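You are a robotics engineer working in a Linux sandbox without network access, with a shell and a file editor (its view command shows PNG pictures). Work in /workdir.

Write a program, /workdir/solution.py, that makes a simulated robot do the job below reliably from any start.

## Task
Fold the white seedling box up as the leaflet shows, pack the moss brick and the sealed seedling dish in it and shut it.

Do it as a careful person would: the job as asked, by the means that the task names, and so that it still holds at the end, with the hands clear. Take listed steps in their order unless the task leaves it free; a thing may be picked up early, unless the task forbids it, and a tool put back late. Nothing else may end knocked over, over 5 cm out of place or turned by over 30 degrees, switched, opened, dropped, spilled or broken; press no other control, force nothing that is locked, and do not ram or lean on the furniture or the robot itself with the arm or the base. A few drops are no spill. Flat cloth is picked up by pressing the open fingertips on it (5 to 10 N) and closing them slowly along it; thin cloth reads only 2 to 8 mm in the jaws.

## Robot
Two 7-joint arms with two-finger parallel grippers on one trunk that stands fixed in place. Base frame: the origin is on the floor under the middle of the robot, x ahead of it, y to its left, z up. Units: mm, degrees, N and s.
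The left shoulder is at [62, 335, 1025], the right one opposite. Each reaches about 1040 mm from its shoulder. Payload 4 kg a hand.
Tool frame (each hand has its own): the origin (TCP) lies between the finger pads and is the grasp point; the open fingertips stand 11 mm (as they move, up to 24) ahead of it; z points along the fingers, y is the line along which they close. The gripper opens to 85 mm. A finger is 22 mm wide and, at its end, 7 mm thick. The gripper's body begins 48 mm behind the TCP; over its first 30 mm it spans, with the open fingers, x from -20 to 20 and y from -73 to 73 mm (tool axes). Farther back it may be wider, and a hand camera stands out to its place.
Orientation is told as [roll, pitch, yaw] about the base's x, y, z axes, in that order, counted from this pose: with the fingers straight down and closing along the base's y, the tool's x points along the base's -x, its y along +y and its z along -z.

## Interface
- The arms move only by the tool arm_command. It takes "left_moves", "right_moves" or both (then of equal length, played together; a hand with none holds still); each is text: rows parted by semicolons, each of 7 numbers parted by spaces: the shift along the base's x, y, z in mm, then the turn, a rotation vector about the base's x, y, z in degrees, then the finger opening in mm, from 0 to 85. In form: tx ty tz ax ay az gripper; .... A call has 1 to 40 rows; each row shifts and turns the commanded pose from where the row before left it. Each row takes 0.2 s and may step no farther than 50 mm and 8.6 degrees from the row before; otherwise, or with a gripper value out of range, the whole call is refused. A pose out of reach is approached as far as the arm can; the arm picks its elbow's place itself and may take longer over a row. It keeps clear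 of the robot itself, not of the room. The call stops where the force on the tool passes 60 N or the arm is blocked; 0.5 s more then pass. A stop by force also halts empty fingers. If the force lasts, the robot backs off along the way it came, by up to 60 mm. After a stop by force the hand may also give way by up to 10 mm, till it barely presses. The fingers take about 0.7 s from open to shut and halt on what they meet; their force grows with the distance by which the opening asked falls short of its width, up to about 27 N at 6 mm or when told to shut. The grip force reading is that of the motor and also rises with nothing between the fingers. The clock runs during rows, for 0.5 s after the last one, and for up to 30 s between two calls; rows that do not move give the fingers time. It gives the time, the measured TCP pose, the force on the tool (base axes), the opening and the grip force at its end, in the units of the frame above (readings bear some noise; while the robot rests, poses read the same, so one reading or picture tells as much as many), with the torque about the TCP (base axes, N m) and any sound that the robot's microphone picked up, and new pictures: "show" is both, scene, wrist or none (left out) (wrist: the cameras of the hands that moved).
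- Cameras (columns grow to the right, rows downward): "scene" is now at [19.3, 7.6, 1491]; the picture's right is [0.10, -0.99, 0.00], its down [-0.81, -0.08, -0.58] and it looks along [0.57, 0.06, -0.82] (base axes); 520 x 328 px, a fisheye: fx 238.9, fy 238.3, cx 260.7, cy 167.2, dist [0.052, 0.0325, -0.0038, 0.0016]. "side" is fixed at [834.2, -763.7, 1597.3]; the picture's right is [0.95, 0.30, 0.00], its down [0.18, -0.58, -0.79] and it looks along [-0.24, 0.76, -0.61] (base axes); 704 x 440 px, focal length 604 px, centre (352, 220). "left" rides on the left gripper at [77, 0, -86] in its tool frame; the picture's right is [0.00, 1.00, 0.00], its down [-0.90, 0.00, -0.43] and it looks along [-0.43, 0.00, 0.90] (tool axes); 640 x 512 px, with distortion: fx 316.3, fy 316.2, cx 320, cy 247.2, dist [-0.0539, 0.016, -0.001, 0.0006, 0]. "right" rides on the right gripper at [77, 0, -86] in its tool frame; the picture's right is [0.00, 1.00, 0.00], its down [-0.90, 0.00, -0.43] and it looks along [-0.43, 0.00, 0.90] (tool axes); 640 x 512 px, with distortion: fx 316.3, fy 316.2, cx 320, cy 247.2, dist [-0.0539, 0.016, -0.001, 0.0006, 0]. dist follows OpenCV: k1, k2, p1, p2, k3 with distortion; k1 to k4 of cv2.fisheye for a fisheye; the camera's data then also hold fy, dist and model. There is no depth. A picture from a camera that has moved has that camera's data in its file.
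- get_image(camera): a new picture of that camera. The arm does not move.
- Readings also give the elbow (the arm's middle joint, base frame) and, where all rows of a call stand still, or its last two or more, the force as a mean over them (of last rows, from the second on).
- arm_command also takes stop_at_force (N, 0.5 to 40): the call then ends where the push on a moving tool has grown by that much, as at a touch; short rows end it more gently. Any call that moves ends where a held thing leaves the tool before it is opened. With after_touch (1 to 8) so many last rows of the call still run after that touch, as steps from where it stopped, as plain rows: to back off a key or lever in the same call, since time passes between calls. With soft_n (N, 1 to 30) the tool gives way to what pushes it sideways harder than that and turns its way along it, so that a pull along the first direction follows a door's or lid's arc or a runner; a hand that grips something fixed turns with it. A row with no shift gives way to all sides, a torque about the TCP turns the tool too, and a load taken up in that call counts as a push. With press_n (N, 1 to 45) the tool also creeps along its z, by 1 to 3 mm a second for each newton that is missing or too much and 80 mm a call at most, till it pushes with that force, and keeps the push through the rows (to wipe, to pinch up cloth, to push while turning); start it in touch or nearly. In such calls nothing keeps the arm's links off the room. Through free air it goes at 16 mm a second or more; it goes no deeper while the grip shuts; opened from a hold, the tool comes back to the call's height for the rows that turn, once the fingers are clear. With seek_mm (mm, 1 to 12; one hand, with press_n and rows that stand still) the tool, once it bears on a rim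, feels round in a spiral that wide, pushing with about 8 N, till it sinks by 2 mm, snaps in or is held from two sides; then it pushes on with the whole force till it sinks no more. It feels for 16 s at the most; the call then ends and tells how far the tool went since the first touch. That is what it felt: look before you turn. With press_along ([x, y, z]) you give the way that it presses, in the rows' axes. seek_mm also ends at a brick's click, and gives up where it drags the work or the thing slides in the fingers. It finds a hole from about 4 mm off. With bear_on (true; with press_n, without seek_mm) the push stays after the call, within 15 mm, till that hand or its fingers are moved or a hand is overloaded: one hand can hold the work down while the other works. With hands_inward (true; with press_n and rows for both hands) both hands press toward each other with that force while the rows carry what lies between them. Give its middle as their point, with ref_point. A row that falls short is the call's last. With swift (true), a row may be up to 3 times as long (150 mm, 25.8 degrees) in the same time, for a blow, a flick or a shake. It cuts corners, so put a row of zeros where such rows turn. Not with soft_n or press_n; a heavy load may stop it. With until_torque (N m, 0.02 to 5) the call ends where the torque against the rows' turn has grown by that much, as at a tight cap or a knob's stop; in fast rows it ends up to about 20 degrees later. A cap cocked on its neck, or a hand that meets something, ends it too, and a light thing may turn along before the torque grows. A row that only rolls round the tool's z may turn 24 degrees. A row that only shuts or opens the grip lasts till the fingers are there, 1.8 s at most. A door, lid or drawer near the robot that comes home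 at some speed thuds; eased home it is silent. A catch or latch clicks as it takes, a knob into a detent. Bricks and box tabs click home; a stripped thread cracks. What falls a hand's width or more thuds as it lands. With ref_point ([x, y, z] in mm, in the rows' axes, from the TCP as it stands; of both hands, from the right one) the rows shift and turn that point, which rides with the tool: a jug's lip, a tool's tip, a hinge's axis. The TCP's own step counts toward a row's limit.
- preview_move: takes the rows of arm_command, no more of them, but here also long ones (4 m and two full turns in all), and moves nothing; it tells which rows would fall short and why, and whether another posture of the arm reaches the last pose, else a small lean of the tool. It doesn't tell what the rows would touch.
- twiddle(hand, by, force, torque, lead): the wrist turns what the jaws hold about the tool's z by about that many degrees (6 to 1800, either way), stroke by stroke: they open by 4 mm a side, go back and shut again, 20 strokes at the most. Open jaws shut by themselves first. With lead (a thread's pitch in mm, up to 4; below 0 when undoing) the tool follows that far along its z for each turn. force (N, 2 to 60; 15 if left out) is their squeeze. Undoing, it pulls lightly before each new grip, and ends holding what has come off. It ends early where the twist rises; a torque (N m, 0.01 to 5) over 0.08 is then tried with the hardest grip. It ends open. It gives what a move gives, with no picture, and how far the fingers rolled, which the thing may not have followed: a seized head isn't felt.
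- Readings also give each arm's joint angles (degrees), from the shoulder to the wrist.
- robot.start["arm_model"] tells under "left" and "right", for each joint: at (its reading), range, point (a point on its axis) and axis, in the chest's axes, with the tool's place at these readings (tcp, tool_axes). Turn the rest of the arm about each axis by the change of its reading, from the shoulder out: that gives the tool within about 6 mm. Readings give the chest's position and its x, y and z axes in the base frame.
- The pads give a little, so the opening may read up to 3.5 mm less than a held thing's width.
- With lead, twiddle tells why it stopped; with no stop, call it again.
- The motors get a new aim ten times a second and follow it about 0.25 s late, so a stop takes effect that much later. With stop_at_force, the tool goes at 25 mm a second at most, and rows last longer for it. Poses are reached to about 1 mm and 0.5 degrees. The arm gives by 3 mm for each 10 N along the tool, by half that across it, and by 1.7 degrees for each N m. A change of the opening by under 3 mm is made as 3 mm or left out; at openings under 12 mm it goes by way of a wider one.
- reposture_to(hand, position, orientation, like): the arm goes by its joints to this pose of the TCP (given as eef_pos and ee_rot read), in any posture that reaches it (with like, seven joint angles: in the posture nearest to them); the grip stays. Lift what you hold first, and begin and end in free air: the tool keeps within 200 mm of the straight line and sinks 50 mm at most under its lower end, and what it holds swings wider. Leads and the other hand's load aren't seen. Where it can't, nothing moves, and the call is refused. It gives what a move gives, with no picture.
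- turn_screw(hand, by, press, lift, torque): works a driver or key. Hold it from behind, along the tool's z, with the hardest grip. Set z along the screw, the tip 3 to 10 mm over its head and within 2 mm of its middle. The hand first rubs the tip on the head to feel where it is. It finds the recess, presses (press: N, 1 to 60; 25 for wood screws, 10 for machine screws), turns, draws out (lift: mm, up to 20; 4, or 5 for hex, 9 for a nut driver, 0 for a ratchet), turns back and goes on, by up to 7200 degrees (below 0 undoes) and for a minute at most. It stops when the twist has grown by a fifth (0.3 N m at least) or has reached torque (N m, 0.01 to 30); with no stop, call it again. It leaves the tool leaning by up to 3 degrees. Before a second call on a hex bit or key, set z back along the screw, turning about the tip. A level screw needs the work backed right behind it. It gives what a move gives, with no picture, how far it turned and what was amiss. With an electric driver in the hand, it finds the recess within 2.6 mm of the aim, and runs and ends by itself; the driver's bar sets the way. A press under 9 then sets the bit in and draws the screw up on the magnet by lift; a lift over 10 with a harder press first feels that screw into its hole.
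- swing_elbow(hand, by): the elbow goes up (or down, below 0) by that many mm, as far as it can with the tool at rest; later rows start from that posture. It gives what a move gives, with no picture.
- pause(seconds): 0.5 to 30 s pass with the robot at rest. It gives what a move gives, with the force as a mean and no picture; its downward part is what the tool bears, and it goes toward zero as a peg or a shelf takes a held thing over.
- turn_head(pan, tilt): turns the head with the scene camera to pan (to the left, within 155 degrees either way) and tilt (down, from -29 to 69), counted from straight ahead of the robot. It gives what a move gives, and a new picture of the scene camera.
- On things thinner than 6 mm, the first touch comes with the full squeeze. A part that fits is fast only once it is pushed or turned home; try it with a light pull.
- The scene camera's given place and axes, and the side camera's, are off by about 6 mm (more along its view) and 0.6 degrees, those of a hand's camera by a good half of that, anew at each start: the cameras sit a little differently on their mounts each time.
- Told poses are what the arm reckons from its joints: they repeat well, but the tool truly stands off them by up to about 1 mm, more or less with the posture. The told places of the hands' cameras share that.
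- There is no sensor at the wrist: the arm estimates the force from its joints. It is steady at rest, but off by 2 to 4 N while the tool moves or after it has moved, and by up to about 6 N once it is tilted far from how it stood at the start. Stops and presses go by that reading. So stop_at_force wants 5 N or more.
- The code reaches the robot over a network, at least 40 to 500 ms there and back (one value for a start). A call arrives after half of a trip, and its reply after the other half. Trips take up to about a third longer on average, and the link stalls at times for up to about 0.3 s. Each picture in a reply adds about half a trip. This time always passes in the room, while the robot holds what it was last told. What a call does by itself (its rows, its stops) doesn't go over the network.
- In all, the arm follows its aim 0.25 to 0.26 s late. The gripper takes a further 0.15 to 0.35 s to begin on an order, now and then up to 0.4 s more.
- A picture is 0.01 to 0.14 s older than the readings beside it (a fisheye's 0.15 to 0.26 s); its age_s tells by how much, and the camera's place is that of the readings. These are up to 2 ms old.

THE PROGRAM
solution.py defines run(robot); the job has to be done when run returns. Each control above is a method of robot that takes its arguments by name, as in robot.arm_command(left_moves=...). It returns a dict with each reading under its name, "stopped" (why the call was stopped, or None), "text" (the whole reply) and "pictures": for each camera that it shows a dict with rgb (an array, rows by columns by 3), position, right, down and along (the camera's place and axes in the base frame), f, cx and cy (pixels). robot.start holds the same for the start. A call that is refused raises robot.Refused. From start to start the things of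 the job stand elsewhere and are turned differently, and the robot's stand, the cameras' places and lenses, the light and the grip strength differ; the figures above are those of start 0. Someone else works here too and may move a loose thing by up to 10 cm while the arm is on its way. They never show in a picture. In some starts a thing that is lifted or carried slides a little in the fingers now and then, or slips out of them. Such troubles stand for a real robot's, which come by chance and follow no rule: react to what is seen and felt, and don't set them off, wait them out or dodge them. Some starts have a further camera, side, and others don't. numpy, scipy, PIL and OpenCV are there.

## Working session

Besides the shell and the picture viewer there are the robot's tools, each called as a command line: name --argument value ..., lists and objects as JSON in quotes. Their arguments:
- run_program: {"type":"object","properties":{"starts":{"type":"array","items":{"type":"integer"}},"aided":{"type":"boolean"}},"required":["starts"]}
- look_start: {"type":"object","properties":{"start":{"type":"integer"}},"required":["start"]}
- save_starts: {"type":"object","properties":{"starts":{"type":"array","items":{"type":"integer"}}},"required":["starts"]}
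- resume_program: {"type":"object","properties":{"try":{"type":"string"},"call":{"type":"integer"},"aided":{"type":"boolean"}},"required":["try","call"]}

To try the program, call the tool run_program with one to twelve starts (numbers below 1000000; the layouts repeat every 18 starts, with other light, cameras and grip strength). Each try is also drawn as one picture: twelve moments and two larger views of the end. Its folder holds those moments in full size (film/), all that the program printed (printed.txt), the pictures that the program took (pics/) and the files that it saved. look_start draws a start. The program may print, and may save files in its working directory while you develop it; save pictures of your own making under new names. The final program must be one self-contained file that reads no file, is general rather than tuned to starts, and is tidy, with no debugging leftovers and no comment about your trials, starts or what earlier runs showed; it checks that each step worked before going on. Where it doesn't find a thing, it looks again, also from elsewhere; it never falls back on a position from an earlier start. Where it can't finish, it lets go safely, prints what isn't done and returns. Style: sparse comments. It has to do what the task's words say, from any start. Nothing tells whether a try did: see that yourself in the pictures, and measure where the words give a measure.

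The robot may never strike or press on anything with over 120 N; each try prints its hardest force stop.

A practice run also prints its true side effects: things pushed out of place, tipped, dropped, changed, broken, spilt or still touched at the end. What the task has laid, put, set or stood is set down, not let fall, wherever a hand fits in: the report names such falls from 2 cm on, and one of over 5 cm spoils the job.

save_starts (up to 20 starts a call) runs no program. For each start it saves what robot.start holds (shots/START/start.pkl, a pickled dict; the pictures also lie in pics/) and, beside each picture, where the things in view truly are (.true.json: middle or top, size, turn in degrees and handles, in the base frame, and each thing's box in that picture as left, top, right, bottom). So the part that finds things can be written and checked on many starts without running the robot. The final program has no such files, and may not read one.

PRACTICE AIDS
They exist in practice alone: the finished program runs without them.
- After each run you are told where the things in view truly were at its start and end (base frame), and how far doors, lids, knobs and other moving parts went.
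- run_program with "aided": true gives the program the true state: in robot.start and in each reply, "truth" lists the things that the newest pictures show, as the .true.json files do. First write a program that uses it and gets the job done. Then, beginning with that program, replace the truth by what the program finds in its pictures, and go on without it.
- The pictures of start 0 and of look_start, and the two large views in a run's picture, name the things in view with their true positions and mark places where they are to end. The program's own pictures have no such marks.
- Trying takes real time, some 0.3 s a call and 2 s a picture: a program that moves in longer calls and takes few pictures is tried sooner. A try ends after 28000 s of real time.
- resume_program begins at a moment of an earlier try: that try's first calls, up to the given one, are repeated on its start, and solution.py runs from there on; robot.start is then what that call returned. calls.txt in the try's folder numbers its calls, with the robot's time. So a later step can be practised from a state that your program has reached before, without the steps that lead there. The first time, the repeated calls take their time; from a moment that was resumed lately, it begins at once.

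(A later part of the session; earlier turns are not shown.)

```bash
cd /workdir; cat src/f_zpack.py src/g_job.py src/x_dev.py
```

```text
# ---------------------------------------------------------------- packing

LOW, OVER_WALL = 24, 52  # heights at which an item is carried
DETOURS = [], [(170, 0)], [(220, 60)], [(220, 220), (200, 20)], [(90, 330), (220, 250), (200, 20)], [(150, -130)], [(60, -160)]


class Packer:
    def __init__(self, arms, eyes):
        self.arms, self.eyes = arms, eyes

    @staticmethod
    def grasp(item, xy, azimuth, lean, rise=0):
        """The pose with the ends of the pads on the item, whose foot is `rise` over the table."""
        R = spin(azimuth) @ tool(0, lean)
        pads = np.array([xy[0], xy[1], TABLE + rise + 11 + abs(lean) / 12])
        return Pose(pads - (finger_reach(item.width) - 6) * R[:, 2], R, item.width + 22)

    def slot(self, item):
        return laid_out(self.eyes.box.place[None], [(item.slot, 2)])[0, 0]

    def fits(self, item, spot):
        """Whether the item lies where the lid's wings and flap pass it."""
        rim = np.array([cs(t) for t in range(0, 360, 45)]) * item.width / 2
        if item is BRICK:
            rim = mirrored([(item.length / 2, s * item.width / 2) for s in (-1, 1)])
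        box = self.eyes.box
        local = (laid_out(spot[None], rim)[0] - box.place[:2]) @ spin(box.place[2])[:2, :2]
        return np.all(np.abs(local - [0, 2]) < [77, 50])

    def awkward(self, item, h, pose):
        """The arm's strain, and how near the hand comes to the other things, the other item and the card."""
        spheres = hand_spheres(pose)
        xy, radius = spheres[:, :2], spheres[:, 3]
        low = spheres[:, 2] - radius - TABLE
        others = {other: spot for other, spot in self.eyes.spots.items() if other is not item}
        to_things = np.maximum(self.eyes.bench.clearance(xy) - radius, low - THINGS_HEIGHT)
        to_item = np.maximum(item_gap(xy, others) - radius, low - ITEM_HEIGHT)
        to_card = np.linalg.norm(spheres[:, None, :3] - self.eyes.box.points(), axis=2).min(1) - radius
        return (self.arms.linkage[h].strain(pose.p, pose.R) + excess(-to_things.min(), -6, 20)
                + excess(-min(to_item.min(), to_card.min()), -5, 8))

    def choose(self, item):
        """The hand, its azimuths at the item and in the tray, and its lean."""
        spot, yaw, options = self.eyes.spots[item], self.eyes.box.place[2], []

        def cost(h, xy, azimuth, lean):
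            return max(self.awkward(item, h, self.grasp(item, xy, azimuth, lean, rise)) for rise in (0, 45, 90))

        for h in SIDE:
            for lean in (0, 10, -10, 20, -20, 30, -30):
                placing, there = min((cost(h, self.slot(item), azimuth, lean), azimuth) for azimuth in (yaw, yaw + 180))
                for here in spot[2] + np.arange(0, 360, 180 if item is BRICK else 20):
                    total = placing + cost(h, spot, here, lean) + (lean / 30) ** 2 + abs(wrap(there - here)) / 900
                    options.append((total, h, here, there, lean))
        return min(options)[1:]

    def route(self, item, h, here, there, lean):
        """A low way to the slot, round the lid and the other things."""
        box, start, goal = self.eyes.box, self.eyes.spots[item][:2], self.slot(item)
        rolls = [self.arms.linkage[h].posture(*self.grasp(item, xy, azimuth, lean)[:2])[3]
                 for xy, azimuth in ((start, here), (goal, there))]
        turn = SIDE[h] * (rolls[1] - rolls[0])
        turn += wrap(there - here - turn)
        shares, options = np.linspace(0, 1, 25), []
        for via, s in [(via, s) for via in DETOURS for s in (-1, 1)]:
            corners = np.vstack([start, *[laid_out(box.place[None], [(s * u, v)])[0] for u, v in via], goal])
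            lengths = np.r_[0, np.linalg.norm(np.diff(corners, axis=0), axis=1).cumsum()]
            way = np.transpose([np.interp(shares * lengths[-1], lengths, axis) for axis in corners.T])
            rises = np.clip(OVER_WALL + 55 - box.outside_tray(way), LOW, OVER_WALL)
            for turned_by in np.array([shares, np.minimum(3 * shares, 1), np.maximum(2 * shares - 1, 0)]):
                path = [self.grasp(item, xy, here + turn * share, lean, rise) for xy, share, rise in zip(way, turned_by, rises)]
                cost = np.array([self.awkward(item, h, pose) for pose in path])
                cost += excess(-self.eyes.bench.clearance(way), -45, 20) + excess(-self.eyes.bench.inset(way), 0, 40)
                options.append((cost.max() + (cost.mean() + 0.2) * lengths[-1] / 100, path))
        return min(options, key=lambda option: option[0])[1]

    def take(self, item, h, pose):
        arms, above = self.arms, pose._replace(p=pose.p + 90 * Z)
        arms.free(h, above, pose._replace(p=pose.p + 25 * Z))
        if not arms.move(h, pose, stop_at_force=10):
            arms.grip(h, item.width - 7)
            self.note('grip', h)
            if abs(arms.width(h) - item.width + 1) < 4:
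                return
            arms.grip(h, pose.g)
        arms.free(h, above)
        self.eyes.find(item, h)
        raise Trouble('the %s was not between the fingers' % item.name)

    def carry(self, h, path, **options):
        g = self.arms.aim[h].g
        return self.arms.move(h, *[pose._replace(g=g) for pose in path], step=25, carrying=True, **options)

    def set_down(self, item, h, pose):
        self.carry(h, [pose._replace(p=pose.p - 2 * Z)], stop_at_force=6)
        self.note('down', h)
        self.arms.grip(h, item.width + 12)
        self.arms.free(h, self.arms.shifted(h, 100 * Z))

    def pack(self, item):
        arms, eyes = self.arms, self.eyes
        h, here, there, lean = self.choose(item)
        print('  ', h, here, there, lean)
        arms.park(OTHER[h])
        arms.travel({h: self.grasp(item, eyes.spots[item], here, lean, 90)}, 170)
        arms.mind_elbow(h)
        spot = eyes.find(item, h)
        if item is BRICK:
            here += wrap(spot[2] - here, 180)
        origin = self.grasp(item, spot, here, lean, CARD * (eyes.box.outside_tray(spot[:2]) < 0))
        path = self.route(item, h, here, there, lean)
        self.take(item, h, origin)
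        try:
            self.carry(h, path)
            eyes.look([h], {})
        except Trouble:
            if arms.width(h) > item.width - 5:
                nearest = np.argmin([np.linalg.norm(pose.p - arms.aim[h].p) for pose in path])
                self.carry(h, path[nearest::-1])
                self.set_down(item, h, origin)
            else:
                eyes.spots[item][:2] = arms.tip(h)[:2]
            raise
        there += wrap(eyes.box.place[2] - there, 180)
        self.carry(h, [self.grasp(item, self.slot(item), there, lean, OVER_WALL)] * 2)
        self.note('over', h)
        eyes.spots[item] = np.r_[self.slot(item), there]
        self.set_down(item, h, self.grasp(item, self.slot(item), there, lean))
        if self.fits(item, eyes.find(item, h)):
            eyes.packed.add(item)


# ---------------------------------------------------------------- the job

Step = namedtuple('Step', 'what stage action argument')
ATTEMPTS, SETBACKS = 5, 6


class Job:
    def __init__(self, robot):
        self.arms = Arms(robot)
        self.eyes = Eyes(self.arms)
        self.planner, self.packer = Planner(self.arms, self.eyes), Packer(self.arms, self.eyes)
        self.folder = Folder(self.arms, self.eyes, self.planner)

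    def remaining(self):
        """The steps that the box and the items, as last seen, still need."""
        box, angle, folder, role = self.eyes.box, self.eyes.box.angle, self.folder, self.planner.role
        if not box.locked():
            flat = [h for h in SIDE if angle[h + ' side'] < 45]
            for h in sorted(flat, key=lambda h: self.planner.side_cost(box.place[None], h)[0]):
                yield Step('fold up the %s side' % h, BLANK if len(flat) == 2 else TRAY, folder.fold_side, h)
            for h in SIDE:
                if min(angle[h + ' front ear'], angle[h + ' back ear']) < 78:
                    yield Step('fold in the %s ears' % h, TRAY, folder.fold_ears, h)
            if angle['front'] < 18:
                yield Step('raise the front wall', TRAY, folder.raise_front, role('front'))
            yield Step('lock the front wall', TRAY, folder.roll_front, role('roll'))
        on_lid = [Step('fold in the %s wing' % h, LID_FOLDS, folder.fold_wing, h) for h in SIDE if angle[h + ' wing'] < 82]
        if angle['flap'] < 30:
            on_lid.append(Step('fold in the flap', LID_FOLDS, folder.fold_flap, role('flap')))
        if angle['back'] < 22 or on_lid and not box.tipped:
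            yield Step('raise the back wall', LID_FOLDS, folder.raise_back, role('back'))
        yield from on_lid
        if box.tipped:
            yield Step('set the tray down', None, folder.set_tray_down, role('back'))
        for item in (BRICK, DISH):
            if item not in self.eyes.packed:
                yield Step('pack the ' + item.name, CLOSING, self.packer.pack, item)
        if angle['back'] + angle['lid'] < 172:
            yield Step('shut the lid', CLOSING, folder.shut_lid, role('shut'))

    def arrange(self, stage):
        """Move the box to where the arms and the table suit this stage."""
        for _ in range(5):
            if stage is BLANK and (shift := self.planner.nudge()) is not None:
                self.folder.slide(shift)
            elif stage is not BLANK and (stroke := self.planner.plan(stage)):
                self.folder.drag(*stroke)
            else:
                return

    def withdraw(self):
        """Let go, rise straight off the work and park."""
        for h in SIDE:
            self.arms.anchor(h)
            opening = min(85, self.arms.width(h) + 14)
            self.arms.grip(h, opening)
            rises = [self.arms.shifted(h, rise * Z) for rise in (20, max(20, TABLE + 200 - self.arms.aim[h].p[2]))]
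            self.arms.free(h, *map(self.arms.linkage[h].within_reach, rises))
        self.arms.park(*SIDE)

    def work(self, attempts):
        """Do step after step, until all is done or one has been tried too often."""
        arranged = None
        while step := next(self.remaining(), None):
            if step.stage not in (None, arranged):
                arranged = step.stage
                self.arrange(arranged)
                continue
            attempts[step.what] += 1
            if attempts[step.what] > ATTEMPTS:
                return
            self.note(step)
            step.action(step.argument)

    def run(self):
        attempts = Counter()
        for setback in range(SETBACKS):
            try:
                if setback:
                    self.withdraw()
                if self.eyes.bench is None:
                    self.eyes.survey()
                elif setback:
                    self.eyes.relocate()
                self.work(attempts)
                break
            except (Trouble, self.arms.robot.Refused) as trouble:
                print('Setback:', trouble)
        try:
            self.withdraw()
        except (Trouble, self.arms.robot.Refused) as trouble:
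            print('The hands are not clear:', trouble)
        left = [step.what for step in self.remaining()]
        print('Not done: ' + ', '.join(left) if left else 'The box is folded, packed and shut.')

# ---- dev only
import pickle
np.set_printoptions(precision=1, suppress=True, linewidth=200)
TN = {'back wall': 'back', 'front wall': 'front', 'inner wall': 'inner', 'wall top': 'top', 'lid flap': 'flap', 'left lid wing': 'left wing', 'right lid wing': 'right wing'}
def sh(k): return ''.join(x[0] for x in k.split()) if ' ' in k else k[:3].upper()
class Tap:
    """Wraps the robot: keeps truth and logs."""
    def __init__(s, robot):
        s._r, s.start, s.Refused = robot, robot.start, robot.Refused
        s.T, s.was, s.log, s.n, s.fresh = {}, {}, [], 0, set()
        s.take(robot.start); s.aided = 'truth' in robot.start
    def take(s, r):
        for t in r.get('truth') or []:
            k = t['name'].replace('white seedling box', '').strip(); k = TN.get(k, k)
            s.T[k] = t; s.fresh.add(k)
    def __getattr__(s, name):
        f = getattr(s._r, name)
        def call(**kw):
            r = f(**kw); s.n += 1
            s.take(r)
            if r.get('stopped') and 'as much as' not in r['stopped']: print('  STOP', s.n, r['stopped'][:90])
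            for l in r['text'].split('\n'):
                if 'short by' in l or any(x in l.lower() for x in ('sound', 'click', 'thud', 'heard')): print('  !!', s.n, l[:170])
            return r
        return call
    def state(s):
        T = s.T
        ang = {k: t['now'] for k, t in T.items() if 'now' in t}
        b = T['']; yaw = b['yaw']; tipped = b['tilt'] > 12
        if tipped:
            k, d = ('lid', 107.5) if 'lid' in s.fresh else ('back', 66.5)
            c = np.array(T[k]['pivot'], float) - spin(yaw) @ [0, d, 0]
        else: c = b['centre']
        return np.array([c[0], c[1], yaw], float), tipped, ang
    def changes(s):
        pl, tp, ang = s.state()
        out = ' '.join('%s %.0f' % (sh(k), a) for k, a in sorted(ang.items()) if abs(a - s.was.get(k, 0)) > 1.9)
        s.was.update({k: a for k, a in ang.items() if abs(a - s.was.get(k, 0)) > 1.9})
        if np.abs(pl - s.was.get('pl', 0)).max() > 1.1: out = '@%.0f,%.0f,%.0f ' % tuple(pl) + out; s.was['pl'] = pl
        return out
    def wide(s):
        s.fresh = set()
        s.get_image(camera='side' if 'side' in s.start['pictures'] else 'scene')
ITEMN = {BRICK: 'moss brick', DISH: 'sealed seedling dish'}
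def enc(v): return dict(name=v.name, spheres=v.spheres, picture={**v.picture, 'rgb': cv2.imencode('.png', v.picture['rgb'])[1]})
def pack_box(b): return (b.place.copy(), dict(b.angle), b.tipped)
def dump(**rec):
    with open('looks2.pkl', 'ab') as f: pickle.dump(rec, f)
TRUST = [False]
class DevEyes(Eyes):
    """The real eyes, checked against the truth if there is one."""
    def view(s, name):
        if s.robot.n != getattr(s, 'last', -1): s.robot.fresh = set()
        v = super().view(name); s.last = s.robot.n
        return v
    def truth(s, need=()):
        tap = s.robot
        if not tap.aided: return None
        if not tap.fresh >= {''} | set(need): tap.wide()
        pl, tp, ang = tap.state()
        return Box(pl, {k: ang.get(k, s.box.angle[k]) for k in HINGES}, tp)
    def fit(s, views, box, ranges, reach=14):
        err = None
        try: super().fit(views, box, ranges, reach)
        except Trouble as e: err = e
        T = s.truth(ranges)
        dump(kind='fit', clock=s.arms.reply['clock'], n=s.robot.n, views=[enc(v) for v in views], mounts=s.mounts, prior=pack_box(box), ranges=ranges, reach=reach, got=pack_box(s.box), true=T and pack_box(T), fresh=set(s.robot.fresh), err=err and str(err))
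        if T:
            d = shifted_by(T, s.box); bad = {sh(k): (round(s.box.angle[k]), round(T.angle[k])) for k in HINGES if abs(s.box.angle[k] - T.angle[k]) > 7 and k in s.robot.fresh}
            c = s.robot.changes() if VERBOSE[0] or ranges or reach > 14 else ''
            if err or d > 4 or bad or c: print('  ', s.robot.n, c, *(['| ERR', err] if err else []), *(['| off', s.box.place - T.place] if d > 4 else []), *(['|', bad] if bad else []))
            if not TRUST[0]:
                if shifted_by(T, box) > 25 + 2 * (reach - 14) and err and len(ranges) < 10: raise err
                if err or d > 4 or bad: s.box = T
                return
        elif VERBOSE[0]: print('  ', s.robot.n, s.box.place, {sh(k): round(s.box.angle[k]) for k in ranges})
        if err: raise err
    def save(s):
        with open('state.pkl', 'wb') as f: pickle.dump(dict(mounts=s.mounts, bench=s.bench.__dict__, spots={i.name: v for i, v in s.spots.items()}), f)
    def survey(s):
        super().survey()
        T = s.truth(ITEMN.values()); s.save()
        if T: print('survey', s.box.place, s.box.place - T.place, *[s.spots[i][:2] - s.robot.T[k]['centre'][:2] for i, k in ITEMN.items()])
    def search(s, views, item, reach, cell):
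        spot, contrast = super().search(views, item, reach, cell)
        t = s.robot.T.get(ITEMN[item])
        dump(kind='item', n=s.robot.n, views=[enc(v) for v in views], mounts=s.mounts, item=item.name, prior={i.name: v.copy() for i, v in s.spots.items()}, reach=reach, cell=cell, box=pack_box(s.box), true=t, got=spot)
        print('  ', s.robot.n, item.name, spot, '%.2f' % contrast, *(['off', spot[:2] - t['centre'][:2], '%.0f' % wrap(spot[2] - t['yaw'], 180), 'z %.0f' % (t['centre'][2] - TABLE)] if t else []))
        return spot, contrast
VERBOSE = [0]; WATCH = ['front', 'top', 'inner', 'left front ear', 'right front ear']
def note(self, what, h, edge=MIDDLE):
    if not VERBOSE[0]: return
    w = Frame(self.eyes.box.place); tap = self.arms.robot
    if VERBOSE[0] > 1: tap.wide()
    if VERBOSE[0] > 2:
        for c in SIDE: tap.get_image(camera=c)
        what += ' (' + ' '.join(sh(k) for k in WATCH if k not in tap.fresh) + ')'
    print('  ', tap.n, what, h[0], w.local(self.arms.tip(h, edge)), w.axes.T @ self.arms.force(h), 'g', self.arms.width(h), tap.changes() if VERBOSE[0] > 1 else '')
Folder.note = Packer.note = note
Job.note = lambda s, step: print(s.arms.robot.n, step.action.__name__, step.argument[0] if isinstance(step.argument, str) else '')
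def dev(robot, state=None, park=False):
    tap = Tap(robot); J = Job(tap)
    J.eyes.__class__ = DevEyes
    for h in SIDE:
        if J.arms.aim[h].g < 2: J.arms.aim[h] = J.arms.aim[h]._replace(g=0)
    if state:
        import base64, zlib
        S = pickle.loads(zlib.decompress(base64.b85decode(state)))
        E = J.eyes; E.mounts = S['mounts']; E.bench = Bench.__new__(Bench); E.bench.__dict__.update(S['bench']); E.bench.room = np.float32(E.bench.room)
        past = [b for c, b in S['boxes'] if c <= robot.start['clock'] + 0.01]
        E.box = Box(*(past or [S["boxes"][0][1]])[-1])
        if park: J.withdraw()
        tap.wide(); E.box = E.truth()
        E.spots = {i: np.array([*tap.T[k]['centre'][:2], tap.T[k]['yaw']]) if k in tap.T else S['spots'][i.name] for i, k in ITEMN.items()}
        E.packed = {i for i in E.spots if J.packer.fits(i, E.spots[i])}
        E.save()
    return J
OFFSET = [0, 0, 0]
def away(J): J.arms.robot.turn_head(pan=150, tilt=-20)
```

```bash
cd /workdir; cat src/d_vision.py src/d_xeyes.py
```

```text
# ---------------------------------------------------------------- pictures

CELL = 4
MAP_X, MAP_Y = np.meshgrid(np.arange(100, 1040, CELL), np.arange(-760, 760, CELL), indexing='ij')
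MAP = np.dstack([MAP_X, MAP_Y, np.full(MAP_X.shape, TABLE)])


def blur(image, sigma):
    return cv2.GaussianBlur(image, (0, 0), sigma)


def sample(image, pixels):
    flat = np.float32(pixels).reshape(-1, 2)
    grid = np.pad(flat, ((0, -len(flat) % 1000 or 1000), (0, 0))).reshape(-1, 1000, 2)
    values = cv2.remap(image, grid, None, cv2.INTER_LINEAR, borderMode=cv2.BORDER_REPLICATE)
    return values.reshape(-1, *image.shape[2:])[:len(flat)].reshape(*pixels.shape[:-1], *image.shape[2:])


def steps(white, sigma):
    """The direction and relative height of the steps up in an image."""
    smooth = np.log(blur(white, sigma))
    return np.dstack(np.gradient(smooth)[::-1]) * np.float32(2.5 * sigma)


class View:
    """A picture and its camera. `spheres` (x, y, z, radius) stand for the arms, which hide what is behind them."""

    def __init__(self, name, picture, spheres, mount=np.zeros(6)):
        self.name, self.picture = name, picture
        self.rgb = picture['rgb'].astype(np.float32)
        self.white = np.maximum(self.rgb @ np.float32([-0.3, 0.4, 0.9]), 0) + 15
        self.remount(mount)
        self.spheres = spheres[np.linalg.norm(spheres[:, :3] - self.eye, axis=1) > spheres[:, 3] + 5]
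        self.slopes = {}

    def remount(self, mount):
        """Correct the told camera by a shift and a turn in its own axes."""
        told = np.array([self.picture[key] for key in ('right', 'down', 'along')])
        self.eye, self.axes = self.picture['position'] + mount[:3] @ told, turned(mount[3:]) @ told

    def pixels(self, points):
        c, k = self.picture, self.picture['dist']
        x, y, z = np.moveaxis((points - self.eye) @ self.axes.T, -1, 0)
        if c['model'] == 'fisheye':
            r = np.hypot(x, y) + 1e-9
            t = np.arctan2(r, z)
            scale = t * np.polyval([*k[3::-1], 1], t * t) / r
            a, b = x * scale, y * scale
        else:
            x, y = x / np.maximum(z, 1), y / np.maximum(z, 1)
            r2 = np.minimum(x * x + y * y, 4)
            scale = np.polyval([k[4], k[1], k[0], 1], r2) + 2 * k[2] * y + 2 * k[3] * x
            a, b = x * scale + k[3] * r2, y * scale + k[2] * r2
        return np.stack([c['cx'] + c['f'] * a, c['cy'] + c['fy'] * b], -1)

    def inside(self, pixels):
        return np.all((pixels > 5) & (pixels < np.array(self.white.shape[::-1]) - 6), -1)

    def shows(self, points):
        ray, centres = points - self.eye, self.spheres[:, :3] - self.eye
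        length = np.linalg.norm(ray, axis=-1, keepdims=True)
        along = (ray / length) @ centres.T
        foot = np.clip(along, 0, length)
        gap = (centres ** 2).sum(1) - 2 * foot * along + foot ** 2
        return self.inside(self.pixels(points)) & np.all(gap > self.spheres[:, 3] ** 2, -1)

    def scale(self, point):
        """Pixels to a millimetre at this point."""
        return self.picture['f'] / np.linalg.norm(point - self.eye, axis=-1)

    def support(self, pixels, outward, sigma):
        """From 0 to 1: how clearly the picture turns darker there in this direction."""
        sigma = max(1, round(sigma))
        if sigma not in self.slopes:
            self.slopes[sigma] = steps(self.white, sigma)
        slope = sample(self.slopes[sigma], pixels)
        across = -(slope * outward).sum(-1)
        along = np.abs(slope[..., 0] * outward[..., 1] - slope[..., 1] * outward[..., 0])
        return np.tanh(np.maximum(across - along, 0) / 0.25) * self.inside(pixels)

    def edge_near(self, pixels, outward, reach):
        """The nearest step from white to darker along each direction, and whether there is one."""
        offsets = np.arange(-reach - 2, reach + 2.1, 0.5)
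        along = outward[:, None, None, ::-1] * [1, -1] * np.array([-2, -1, 0, 1, 2])[:, None]
        line = sample(self.white, (pixels[:, None] + offsets[:, None] * outward[:, None])[:, :, None] + along).mean(2)
        drop = -ndimage.gaussian_filter1d(line, 1.6, order=1, mode='nearest') * 6 / line.max(1, keepdims=True)
        peak = (drop >= np.roll(drop, 1, 1)) & (drop >= np.roll(drop, -1, 1)) & (np.abs(offsets) <= reach)
        merit = np.where(peak, np.minimum(drop, 0.3) * (1 - 0.5 * np.abs(offsets) / reach), 0)
        rows, best = np.arange(len(pixels)), merit.argmax(1).clip(1, len(offsets) - 2)
        before, top, after = (drop[rows, best + d] for d in (-1, 0, 1))
        shift = offsets[best] + 0.25 * (before - after) / np.minimum(before - 2 * top + after, -1e-6)
        return pixels + shift[:, None] * outward, merit[rows, best] > 0.045


# ---------------------------------------------------------------- fitting the box

Edges = namedtuple('Edges', 'panel local points pixels outward')


def card_along(frames, eye, points):
    """For each point and panel, where the ray to the point meets the panel: 1 is at the point."""
    R, t = frames
    start, way = np.einsum('kji,kj->ki', R, eye - t), np.einsum('kji,nj->nki', R, points - eye)
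    share = -start[:, 2] / np.where(way[..., 2] == 0, 1e-9, way[..., 2])
    hit = start + share[..., None] * way
    hit[..., 2] = 1
    return np.where((np.einsum('nki,kei->nke', hit, HALF_PLANES) < 0.7).all(2) & (share > 0), share, np.inf)


def edges_in(view, box, names=NAMES):
    """The edge points of these panels at which the picture should turn from white to darker."""
    R, t = frames = box.frames()
    chosen = np.isin(EDGE_PANEL, [NAMES.index(name) for name in names])
    k, local, normal, across = (column[chosen] for column in (EDGE_PANEL, EDGE_POINT, EDGE_NORMAL, EDGE_ACROSS))
    face = np.sign(((view.eye - t) * R[:, :, 2]).sum(1))
    fold = across >= 0
    local = local + CARD / 2 * (face[k, None] * Z + 0.7 * fold[:, None] * normal)
    points, out = np.einsum('nij,nj->ni', R[k], local) + t[k], np.einsum('nij,nj->ni', R[k], normal)
    sight, scale = unit(view.eye - points), view.scale(points)
    tangent = np.cross(out, R[k, :, 2])
    beyond = np.cross(tangent, sight)
    beyond = unit(beyond * np.sign((beyond * out).sum(1, keepdims=True) + 1e-9))

    own = np.arange(len(NAMES)) == k[:, None]
    hidden = (~own & (card_along(frames, view.eye, points) < 1 - 3 * scale[:, None] / view.picture['f'])).any(1)
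    alone = np.isinf(card_along(frames, view.eye, points + 3 * beyond)).all(1)
    cut_shows = ~fold & (CARD * (sight * out).sum(1) * scale > 0.9)
    convex = (face[k] < 0) & ((R[k, :, 2] * R[across, :, 2]).sum(1) < 0.6)
    shaded = (face[across] < 0) & (R[k, 2, 2] < R[across, 2, 2] - 0.6)
    usable = np.where(fold, convex & (alone | shaded), alone | cut_shows | (across == -2))
    usable &= ~hidden & view.shows(points) & (np.linalg.norm(np.cross(tangent, sight), axis=1) > 0.4)

    pixels = view.pixels(points)
    run = unit(view.pixels(points + tangent) - pixels + 1e-9)
    outward = run[:, ::-1] * [1, -1]
    outward *= np.sign(((view.pixels(points + beyond) - pixels) * outward).sum(1, keepdims=True))
    return Edges(*(column[usable] for column in (k, local, points, pixels, outward)))


def middle(box):
    return np.r_[box.place[:2], TABLE] + spin(box.place[2]) @ (150 * Y if box.tipped else 0 * Y)


def search_place(views, box, reach=14):
    """The place nearby at which the box's edges are best seen."""
    line, centre = np.linspace(-reach, reach, 15 if reach < 20 else 27), middle(box)
    shifts, turns = np.stack(np.meshgrid(line, line, [0]), -1).reshape(-1, 3), line / 2
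    merit = -2 * ((shifts ** 2).sum(1) + 4 * turns[:, None] ** 2) / reach ** 2
    for view in views:
        edges = edges_in(view, box)
        points, outward = edges.points[::2], edges.outward[::2]
        for row, turn in zip(merit, turns):
            moved = (points - centre) @ spin(turn).T + centre + shifts[:, None]
            row += view.support(view.pixels(moved), outward, 0.7 * (line[1] - line[0]) * view.scale(centre)).sum(1)
    i, j = np.unravel_index(merit.argmax(), merit.shape)
    origin = centre + shifts[j] + spin(turns[i]) @ (np.r_[box.place[:2], TABLE] - centre)
    box = box.but([*origin[:2], box.place[2] + turns[i]])
    return search_place(views, box) if reach > 14 else box


def search_angle(views, box, name, low, high):
    """The angle of one fold at which the panels that it swings are best seen."""
    names = family(name)
    if name == 'back' and box.tipped:
        names = [other for other in NAMES if other not in names]
    angles = np.arange(max(low, -50 * ('ear' in name)), high + 1, 1 if name in ('back', 'lid') else 2.5)
    merit = -np.minimum(np.abs(angles - box.angle[name]) / 15, 1.5)
    for i, angle in enumerate(angles):
        for view in views:
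            edges = edges_in(view, box.but(angle={name: angle}), names)
            merit[i] += (view.support(edges.pixels, edges.outward, 1.4 * view.scale(middle(box))) - 0.35).sum()
    return box.but(angle={name: angles[merit.argmax()]})


def least_squares(residuals, x):
    """A few robust Gauss-Newton steps. `residuals` gives the misses of measurements and of priors."""
    for _ in range(4):
        misses, priors = residuals(x)
        now = np.r_[misses, priors]
        J = np.array([(np.concatenate(residuals(x + 0.01 * d)) - now) / 0.01 for d in np.eye(len(x))]).T
        weight = np.r_[1 / (1 + misses ** 2), np.ones(len(priors))]
        x = x - np.linalg.solve(J.T @ (J * weight[:, None]), J.T @ (weight * now))
    return x


def refine(views, box, mounts=None, reaches=(4, 2.5)):
    """Fit the place and the folds to the edges found nearby; with `mounts`, the cameras' mounts instead of the folds."""
    hinges = [] if mounts else HINGES
    first = np.r_[box.place, [box.angle[name] for name in hinges]]
    slack = np.r_[10, 10, 5, [0.3 if box.angle[name] < 6 else 2 for name in hinges]]
    x = first
    if mounts:
        x = np.r_[first, np.ravel(list(mounts.values())), np.zeros(3 * len(views))]
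        first = np.r_[first, np.zeros(len(x) - 3)]
        slack = np.r_[slack, np.ravel([MOUNT_SLACK[name] for name in mounts]), np.full(3 * len(views), 0.15)]

    def unpack(x):
        if mounts:
            mounts.update(zip(mounts, x[3:].reshape(-1, 3)[:2 * len(mounts)].reshape(-1, 6)))
            for view, sway in zip(views, x[-3 * len(views):].reshape(-1, 3)):
                view.remount(mounts[view.name] + np.r_[sway, 0, 0, 0])
        return box.but(x[:3], zip(hinges, x[3:]))

    def residuals(x):
        R, t = unpack(x).frames()
        misses = [((view.pixels(np.einsum('nij,nj->ni', R[e.panel], e.local) + t[e.panel]) - seen) * e.outward).sum(1)[found]
                  / max(1, 0.8 * view.scale(middle(box))) for view, e, seen, found in matches]
        return np.concatenate(misses), (x - first) / slack

    for reach in reaches:
        matches, now = [], unpack(x)
        for view in views:
            edges = edges_in(view, now)
            matches.append((view, edges, *view.edge_near(edges.pixels, edges.outward, max(2, reach * view.scale(middle(box))))))
        x = least_squares(residuals, x)
    return unpack(x)


MOUNT_SLACK = {'scene': [2, 2, 3, 0.2, 0.2, 0.2], **dict.fromkeys(SIDE, [1, 1, 1.5, 0.1, 0.1, 0.1])}


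def evidence(views, box):
    """For each panel, how many of its edge points should show, and how many do."""
    due, seen = np.zeros((2, len(NAMES)))
    for view in views:
        edges = edges_in(view, box)
        found = view.edge_near(edges.pixels, edges.outward, max(1.5, 1.5 * view.scale(middle(box))))[1]
        due += np.bincount(edges.panel, minlength=len(NAMES))
        seen += np.bincount(edges.panel[found], minlength=len(NAMES))
    return due, seen


def confirmed(views, box, share=0.6):
    due, seen = evidence(views, box)
    return seen.sum() > share * due.sum() + 10


def search_map(view, box):
    """The place anywhere on the table at which the box's outline is best seen, and how well."""
    slope = steps(sample(view.white, view.pixels(MAP)), 1.3)[..., ::-1] * np.float32(view.shows(MAP))[..., None]
    size = np.linalg.norm(slope, axis=2, keepdims=True) + 1e-6
    slope *= np.tanh(size / 0.2) / size
    unhidden, best, half = copy.copy(view), (-np.inf,), 80
    unhidden.spheres = view.spheres[:0]
    for yaw in range(-180, 180, 3):
        edges = edges_in(unhidden, box.but([*box.place[:2], yaw]))
        ray = edges.points - view.eye
        feet = view.eye + ray * (TABLE - view.eye[2]) / ray[:, 2:]
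        outward = unit(np.stack([((view.pixels(feet + d) - edges.pixels) * edges.outward).sum(1) for d in (X, Y)], 1))
        cells = np.round((feet[:, :2] - box.place[:2]) / CELL).astype(int).clip(-half, half) + half
        kernel = np.zeros((2 * half + 1, 2 * half + 1, 2), np.float32)
        np.add.at(kernel, tuple(cells.T), -outward / len(feet))
        merit = sum(cv2.filter2D(slope[..., k], -1, kernel[..., k], borderType=cv2.BORDER_CONSTANT) for k in (0, 1))
        i = np.unravel_index(merit.argmax(), merit.shape)
        best = max(best, (merit[i], MAP_X[i], MAP_Y[i], yaw))
    return box.but(best[1:]), best[0]


# ---------------------------------------------------------------- keeping track

CALIBRATION_TOUR = (-70, 420), (20, 320), (110, 320)  # the camera's azimuth and distance
SHORT_TOUR = (-20, 340), (110, 340)


def shifted_by(before, after):
    """The farthest that a corner of the tray has gone."""
    return np.linalg.norm(middle(after) - middle(before)) + 1.9 * abs(wrap(after.place[2] - before.place[2]))


class Eyes:
    """Knows where the box and the items are."""

    def __init__(self, arms):
        self.arms, self.robot = arms, arms.robot
        self.mounts = {name: np.zeros(6) for name in MOUNT_SLACK}
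        self.box, self.bench = Box((500, 0, -90)), None
        self.spots, self.packed = {}, set()

    def view(self, name):
        picture = self.robot.get_image(camera=name)['pictures'][name]
        return View(name, picture, self.arms.spheres(), self.mounts[name])

    def head_views(self):
        """With the hands out of the way: ahead, then to either side."""
        self.arms.park(*SIDE)
        for pan in (0, -40, 40):
            picture = self.robot.turn_head(pan=pan, tilt=55)['pictures']['scene']
            yield View('scene', picture, self.arms.spheres(), self.mounts['scene'])

    def spot_box(self):
        ways = (False, True) if self.box.angle['back'] > 15 and self.box.angle['lid'] < 60 else (False,)
        for view in self.head_views():
            box, merit = max((search_map(view, Box(self.box.place, self.box.angle, tipped)) for tipped in ways),
                             key=lambda found: found[1])
            if merit > 0.4:
                return view, box
        raise Trouble('the box is not to be seen')

    def tour(self, target, stops):
        views = []
        for h in SIDE:
            for azimuth, distance in stops:
                self.arms.travel({h: self.arms.viewpoint(h, target, SIDE[h] * azimuth, distance)}, 200)
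                views.append(self.view(h))
            self.arms.park(h)
        return views

    def survey(self):
        """Find the flat blank, calibrate the cameras on it, and map the table."""
        head, box = self.spot_box()
        views = [head, *self.tour(middle(box) + spin(box.place[2]) @ (40 * Y), CALIBRATION_TOUR)]
        mounts = dict(self.mounts)
        box = refine(views, search_place(views[1:], box, 24), mounts, (14, 14, 8, 4, 2))
        if not all(confirmed([view], box, 0.7) for view in views):
            raise Trouble('the box has been moved')
        self.box, self.mounts, self.spots = box, mounts, {}
        for item, seen_in in ((BRICK, views[:1]), (DISH, views)):
            self.spots[item] = search_item(seen_in, item, np.array([550, -100]), 600, 4, avoid=self.spots.values())[0]
        self.bench = Bench(views, box, self.spots)

    def fit(self, views, box, ranges, reach=14):
        box = search_place(views, box, reach)
        for name, (low, high) in ranges.items():
            box = search_angle(views, box, name, low, high)
        box = refine(views, box)
        if not confirmed(views, box):
            raise Trouble('the box is not as expected')
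        self.box = box

    def look(self, hands, expected, reach=14):
        """Measure the box anew. `expected` has the angles that some folds should have by now."""
        ranges = {name: (min(angle, self.box.angle[name]) - 12, max(angle, self.box.angle[name]) + 12) for name, angle in expected.items()}
        self.box = self.box.but(angle=expected)
        self.fit([self.view(h) for h in hands], self.box, ranges, reach)

    def relocate(self):
        _, box = self.spot_box()
        self.fit(self.tour(middle(box), SHORT_TOUR), box, dict.fromkeys(HINGES, (0, 105)))

    def loose(self):
        return {item: spot for item, spot in self.spots.items() if item not in self.packed}

    def search(self, views, item, reach, cell):
        spot, others = self.spots[item], [spot for other, spot in self.spots.items() if other is not item]
        floor = CARD * (self.box.outside_tray(spot[:2]) < 0)
        spot, _ = search_item(views, item, spot, reach, cell, floor=floor, avoid=others)
        return search_item(views, item, spot, 2 * cell, 1.5, spot[2] + np.arange(-8, 9, 2), floor)

    def find(self, item, h):
        """Measure an item from the hand above it. If it is gone, look for it from several places."""
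        spot, contrast = self.search([self.view(h)], item, 24, 3)
        if contrast > 0.25:
            self.spots[item] = spot
            return spot
        views = [next(self.head_views()), *self.tour(np.r_[self.spots[item][:2], TABLE], SHORT_TOUR)]
        for reach in (170, 600):
            spot, contrast = self.search(views, item, reach, 4)
            if contrast > 0.1:
                self.spots[item] = spot
                break
        raise Trouble('the %s was not where it had been' % item.name)
```

```bash
cd /workdir; cat src/e_plan.py; diff <(sed -n '/def hold_ears/,/def roll_front/p' runs/099_start33/solution.py) /dev/null; sed -n '/def roll_front/,/def raise_back/p' runs/099_start33/solution.py; sed -n '/def fold_side/,/def raise_front/p' runs/099_start33/solution.py
```

```text
# ---------------------------------------------------------------- where on the table to work

# For each step, the farthest poses of hands a and b: u, v, z, azimuth, lean toward u, lean toward v.
REACH = {
    'sides': [((135, 0, 60, 0, 0, 0), (-35, 0, 7, 180, -22, 0)), ((60, 0, 30, 0, 20, 0), (-35, 0, 90, 180, -22, 0)),
              ((125, -97, 18, 0, 10, 0), (-40, 0, 7, 180, -25, 0)), ((60, 90, 10, 0, 10, 0), (-40, 0, 7, 180, -25, 0))],
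    'front': [((0, -150, 0, 90, 0, 0), (0, 5, 90, 90, 0, 30)), ((0, -175, 15, 90, 0, -20), (0, 5, 7, 90, 0, 30)),
              ((0, -60, 60, 90, 0, -20), (0, 5, 7, 90, 0, 30))],
    'roll': [((110, 10, 25, 0, 15, 0), (-74, 64, 90, 90, 0, 12)), ((25, -160, 30, 0, 8, -18), (-40, 64, 35, 90, 0, 12)),
             ((25, -35, 40, 0, 8, 15), (-40, 64, 35, 90, 0, 12)), ((45, -61, 17, 0, 22, 0), (-40, -60, 44, 90, -20, 0))],
    'back': [((0, -80, 30, 90, 0, -20), (0, 103, 90, 90, 0, 36)), ((0, 96, 133, 90, 0, -20), (0, 103, 7, 90, 0, 36))],
    'wings': [((125, 180, 60, 0, 0, 0), (-35, 180, 90, 180, -25, 0)), ((60, 180, 10, 0, 10, 0), (-35, 180, 7, 180, -25, 0))],
    'flap': [((32, 155, 7, 0, 30, 0), (-18, 275, 60, 90, 0, 0)), ((32, 155, 90, 0, 30, 0), (-18, 230, 20, 90, 0, 12))],
    'shut': [((86, -40, 26, 270, 0, -25), (-45, 220, 130, 90, 0, 6)), ((86, -35, 26, 270, 0, -25), (-45, -20, 120, 90, 0, 6)),
             ((44, -35, 55, 0, 6, -15), (0, 67, 32, 90, 0, 12))],
}
# Steps that are done on both sides, and how far the holding hand may be turned in them.
SWINGS = {'sides': (0, -30, 30, -60, 60), 'wings': (0, -30, 30, -60)}
THINGS_HEIGHT = 110

# The steps of a stage; then, on the +u side, points that need the table, that like it, that need room,
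# and points from which the items should be a hand's width away.
Stage = namedtuple('Stage', 'steps props rests sweep aloof', defaults=[()])
BLANK = Stage(('sides',), [(35, 0)], [(135, 0)], [(150, 0)])
TRAY = Stage(('sides', 'front', 'roll'), [(65, -60), (65, 60), (20, -110)], [(135, 0), (0, -155), (60, -110)],
             [(150, 0), (138, 97), (138, -97), (0, -185)])
LID_FOLDS = Stage(('back', 'wings', 'flap'), [(46, 0), (50, 75), (50, 190)], [(122, 180), (0, 268)],
                  [(142, 180), (18, 325), (0, -95)])
CLOSING = Stage(('shut',), [(75, -50), (65, 55)], [(86, -66), (86, 66)], [(118, -45), (50, 100), (85, 150), (60, 210)],
                [(65, -40), (65, 40), (90, 120), (90, 190), (30, 200)])


def laid_out(places, points):
    """The table positions of points given in the frames of these places."""
    (c, s), (u, v) = cs(places[:, 2:]), np.array(points, float).T
    return np.stack([places[:, :1] + c * u - s * v, places[:, 1:2] + s * u + c * v], -1)


def mirrored(points):
    return [(s * u, v) for u, v in points for s in (-1, 1)]


def way_between(start, goal, count=25):
    """Places on the way, turning about the middle of the blank."""
    first, last = laid_out(np.array([start, goal]), [(0, 54)])[:, 0]
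    return np.array([[*laid_out(place[None], [(0, -54)])[0, 0], place[2]]
                     for place in np.linspace([*first, start[2]], [*last, goal[2]], count)])


def carried(pose, places):
    """A pose in the box's frame, at each of these places."""
    turns = Rotation.from_rotvec(np.outer(places[:, 2], Z), degrees=True).as_matrix()
    return turns @ pose.p + places * [1, 1, 0], turns @ pose.R


def handles(box):
    """Poses, in the box's frame, that pinch a raised side."""
    R, t = box.but((0, 0, 0)).frames()
    for side, s in SIDE.items():
        k, angle = NAMES.index(side + ' side'), box.angle[side + ' side']
        if angle > 45:
            tip = R[k] @ (s * (HALF_U + 26), -10, 0) + t[k] - TABLE * Z
            yield from (Frame((0, 0, 0))(*tip, tool(azimuth, s * (90 - angle) / 2)) for azimuth in (90, 270))


class Planner:
    def __init__(self, arms, eyes):
        self.arms, self.eyes = arms, eyes

    def strain(self, h, p, R):
        """The arm's strain, and how near its camera comes to the other things."""
        camera = p + R @ CAMERA
        room = np.maximum(self.eyes.bench.clearance(camera[:, :2]), camera[:, 2] - TABLE - THINGS_HEIGHT)
        return self.arms.linkage[h].strain(p, R) + excess(-room, -35, 40)

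    def effort(self, step, places, side, a, swing=0):
        """How hard this step is for the two arms at each place, with hand `a` on this side."""
        w, worst = Frame((0, 0, 0), side), 0
        for pair in REACH[step]:
            strain, limbs = (swing / 200) ** 2, []
            for h, spec, turn in zip((a, OTHER[a]), pair, (0, swing)):
                p, R = carried(w(*spec[:3], spin(turn) @ tool(*spec[3:])), places)
                wrist, elbow, _, _ = self.arms.linkage[h].posture(p, R)
                strain = strain + self.strain(h, p, R)
                limbs.append(np.concatenate([np.linspace((p + 2 * wrist) / 3, wrist, 2), np.linspace(wrist, elbow, 5)[1:4]]))
            gap = np.linalg.norm(limbs[0][:, None] - limbs[1], axis=-1).min((0, 1))
            worst = np.maximum(worst, strain + excess(-gap, -150, 35))
        return worst

    def role(self, step):
        """The hand that had better be `a` in this step."""
        return min(SIDE, key=lambda a: self.effort(step, self.eyes.box.place[None], a, a)[0])

    def hands_for(self, step, side):
        """The hand that works on this side, the one that holds, and how far that one is turned."""
        options = [(a, swing) for a in SIDE for swing in SWINGS[step]]
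        a, swing = min(options, key=lambda option: self.effort(step, self.eyes.box.place[None], side, *option)[0])
        return a, OTHER[a], spin(swing)

    def outline(self):
        """Points along the low edges of the box, in its own frame."""
        points = self.eyes.box.but((0, 0, 0)).points()
        return points[points[:, 2] < TABLE + 30, :2]

    def crowding(self, places, points):
        xy = laid_out(places, points)
        gap = np.minimum(self.eyes.bench.clearance(xy), item_gap(xy, self.eyes.loose()) + 4)
        return excess(-gap.min(1), -24, 16) + excess(-gap, -5, 3).sum(1)

    def overhang(self, places, points, margin, scale):
        return excess(-self.eyes.bench.inset(laid_out(places, points)).min(1), -margin, scale)

    def cost(self, stage, places):
        cost = self.overhang(places, mirrored(stage.props), 22, 18)
        cost += np.minimum(self.overhang(places, mirrored(stage.rests), 15, 50), 0.5)
        held = cost < max(6, cost.min() + 1)
        cost[~held] += 1000
        cost[held] += self.crowding(places[held], np.vstack([mirrored(stage.sweep), self.outline()]))
        if stage.aloof:
            cost[held] += excess(-item_gap(laid_out(places[held], mirrored(stage.aloof)), self.eyes.loose()).min(1), -75, 30)
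        for step in stage.steps:
            efforts = np.min([[self.effort(step, places[held], a, a, swing) for a in SIDE] for swing in SWINGS.get(step, [0])], 0)
            cost[held] += efforts.max(0) if step in SWINGS else efforts.min(0)
        return cost

    def side_cost(self, places, side):
        """How hard it is to fold up this side of the flat blank."""
        facing = places + [0, 0, 180 * (side == 'left')]
        return (np.min([self.effort('sides', places, side, a, swing) for a in SIDE for swing in SWINGS['sides']], 0)
                + self.overhang(places, mirrored(BLANK.props), 30, 18) + self.crowding(facing, BLANK.sweep)
                + np.minimum(self.overhang(facing, BLANK.rests, 15, 50), 0.5))

    def nudge(self):
        """The shift that the flat blank needs before a side can be folded, or None."""
        shifts = np.mgrid[-120:121:10, -120:121:10, 0:1].reshape(3, -1).T
        places, length = self.eyes.box.place + shifts, np.linalg.norm(shifts, axis=1)
        cost = np.min([self.side_cost(places, side) for side in SIDE], 0) + self.crowding(places, self.outline())
        best = np.argmin(cost + (length > 0) + length / 200)
        return shifts[best] if length[best] else None

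    def stroke(self, way):
        """The strain, hand and pinch with which the box is best drawn along this way."""
        return min(((self.strain(h, *carried(pinch, way)).max(), h, pinch) for pinch in handles(self.eyes.box) for h in SIDE),
                   key=lambda option: option[0])

    def strokes(self, way):
        """The trouble of going this way, in one stroke or in two, and the first stroke."""
        crowding, half = self.crowding(way, self.outline()), len(way) // 2
        trouble = np.max(np.maximum(crowding - crowding[0], 0) + self.overhang(way, [(0, 50)], 50, 20))
        options = []
        for parts in ([way], [way[:half + 1], way[half:]]):
            strokes = [self.stroke(part) for part in parts]
            options.append((trouble + max(stroke[0] for stroke in strokes) / 2 + 0.15 * len(parts), (*strokes[0][1:], parts[0])))
        return min(options, key=lambda option: option[0])

    def plan(self, stage):
        """The next stroke toward a place that suits this stage; None if the box lies well enough."""
        start = self.eyes.box.place
        grid = np.mgrid[280:620:10, -340:340:10, -140:-30:5].reshape(3, -1).T.astype(float)
        cost = self.cost(stage, grid) + np.hypot(*(grid - start)[:, :2].T) / 600 + np.abs(wrap(grid[:, 2] - start[2])) / 200
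        best = (self.cost(stage, start[None])[0] - 0.2, None)
        for k in np.argsort(cost)[:400:8]:
            turn = wrap(grid[k, 2] - start[2])
            for goal in [np.r_[grid[k, :2], start[2] + t] for t in (turn, turn - 360 * np.sign(turn)) if abs(t) < 250]:
                if cost[k] < best[0]:
                    trouble, stroke = self.strokes(way_between(start, goal))
                    best = min(best, (cost[k] + trouble, stroke), key=lambda option: option[0])
        return best[1]
1,21d0
<     def hold_ears(self, a):
<         """Stand both sides up and keep them so by pressing on the back ears."""
<         arms, w = self.arms, self.frame(a)
< 
<         def on_ear(side, up):
<             c, s = cs(side)
<             return w(46 - (HALF_U + 33 * c - 41 * s), 64, CARD / 2 + 33 * s + 41 * c + up, tool(90, 0, 12), 85)
< 
<         def on_side(u, z):
<             return w(u, 10, z, tool(0, 15), 0, INNER)
< 
<         arms.travel({w.a: on_side(125, 100), w.b: on_ear(63, 55)}, 95)
<         w = self.look(a)
<         start = self.box.angle[w.b + ' side']
<         arms.play({w.b: [on_ear(start, up) for up in (40, 10, -3)], w.a: [on_side(120, 80), on_side(120, 25), on_side(106, 25)]})
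<         arms.play({w.b: [on_ear(side, -3) for side in np.linspace(start, 90, 5)[1:]],
<                    w.a: [on_side(u, 25) for u in (98, 93, 88, 85)]})
<         arms.bear(w.b, 32)
<         arms.free(a, on_side(110, 30), on_side(120, 100))
< 
<     def roll_front(self, a):
    def roll_front(self, a):
        """Roll the front wall over the ears, squeeze it flat and press its tabs into the slots."""
        arms = self.arms
        self.hold_ears(a)
        w = self.frame(a)
        arms.travel({a: w(50, -120, 110, tool(0, 12))}, 90)
        self.eyes.look([a], {'left side': 91, 'right side': 91})
        w = self.frame(a); w.origin += w.way(*OFFSET)

        def finger(v, z, back):
            return w(27, v, z, tool(0, 8, back))

        def wipe(top, inner, along, back, deep):
            c, s = cs(90 + top + inner)
            normal, R = np.array([0, -s, -c]), tool(0, 8, back)
            return finger(*front_point(90, top, inner, along, CARD / 2 - deep - R @ first_corner(R, normal) @ normal), back)

        def astride(inside, outside, z, back=0):
            gap = inside - outside
            return w(38, inside - gap / 2, z + gap / 2 * cs(back)[1], tool(0, 20, back), gap, OUTER)

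        # The finger slides outward along the card: sliding inward bends the wrong crease.
        arms.move(a, finger(-165, 90, -10), finger(-160, 30, -18), finger(-138, 34, -18), finger(-118, 42, -15),
                  finger(-98, 50, -9), finger(-82, 56, -3))
        for q in [(5, 22, 13, 0, 1), (13, 37, 17, 2, 3), (25, 42, 21, 6, 3.5), (37, 43, 25, 10, 3), (48, 42, 29, 13, 3)]:
            arms.move(a, wipe(*q))
        arms.move(a, astride(-37, -37, 45, 12))
        arms.move(w.b, arms.shifted(w.b, 15 * Z))
        arms.bear(w.b, 18)
        for q in [(-36, -55, 44.5, 12), (-36, -68, 44, 12), (-35, -80, 44, 10), (-34, -77, 35, 3),
                  (-40, -75, 28), (-47, -73, 25), (-53, -71, 26), (-56, -69, 27)]:
            arms.move(a, astride(*q), astride(*q))
            if q[2] < 30: self.note('straddle', a)
        arms.grip(a, 0)
        self.note('squeezed', a)
        if not 6 < arms.width(a) < 12:
            raise Trouble('the front wall is not between the fingers')
        self.let_go(w.b, 55)
        R = tool(90, -20)
        arms.free(w.b, w(-55, 40, 95, tool(90, -15, 8)), w(-55, -60, 75, R), w(-55, -60, 54, R))
        arms.move(a, arms.shifted(a, -3 * Z))
        for force in (25, 45):
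            arms.bear(w.b, force)
            self.note('press', w.b)
        arms.grip(a, 26)
        self.note('open', w.b)
        arms.free(w.b, arms.shifted(w.b, 50 * Z))
        arms.free(a, arms.shifted(a, w.way(20, 0, 75)))
        self.eyes.look(SIDE, {'front': 89, 'top': 90, 'inner': 89})

    def raise_back(self, a):
    def fold_side(self, side):
        (a, b, swing), w = self.planner.hands_for('sides', side), self.frame(side)
        holder = swing @ tool(180, -22)
        self.arms.travel({a: w(150, 0, 100, tool(0)), b: w(-35, 0, 90, holder, 50, OUTER)}, 85)
        w = self.look(side)
        self.hold(b, w(-35, 0, 7, holder, 50, OUTER), 36)
        w = self.pinned(side, a)
        self.crease(a, lambda r, z, lean=0: w(HALF_U + r, 0, z, tool(0, lean), 0, INNER),
                    WALL, self.box.angle[side + ' side'], 141)
        self.let_go(b)
        self.eyes.look(SIDE, {side + ' side': 68})

    def fold_ears(self, side):
        arms, (a, b, swing), w = self.arms, self.planner.hands_for('sides', side), self.frame(side)
        holder, R = swing @ tool(180, -25), tool(0, 10)
        arms.travel({a: w(125, 0, 100, R), b: w(-40, 0, 90, holder, 20, OUTER)}, 85)
        w = self.look(side)
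        self.hold(b, w(-40, 0, 7, holder, 20, OUTER), 36)
        w = self.pinned(side, a)
        for end, name in ((-1, side + ' front ear'), (1, side + ' back ear')):
            if self.box.angle[name] > 84:
                continue
            sweep = [(125, 97, 18), (90, 97, 14), (65, 90, 10), (50, 65, 9), (50, 42, 9), (58, 26, 9),
                     (67, 18, 9), (73, 16, 9), (73, 16, 9), (48, 14, 12), (44, 14, 30), (44, 14, 80)]
            arms.free(a, w(125, end * 97, 80, R), *[w(u, end * v, z, R) for u, v, z in sweep])
        arms.move(a, w(110, 0, 100, R))
        self.let_go(b)
        self.eyes.look(SIDE, {side + ' side': 57, side + ' front ear': 87, side + ' back ear': 87})

    def raise_front(self, a):
```

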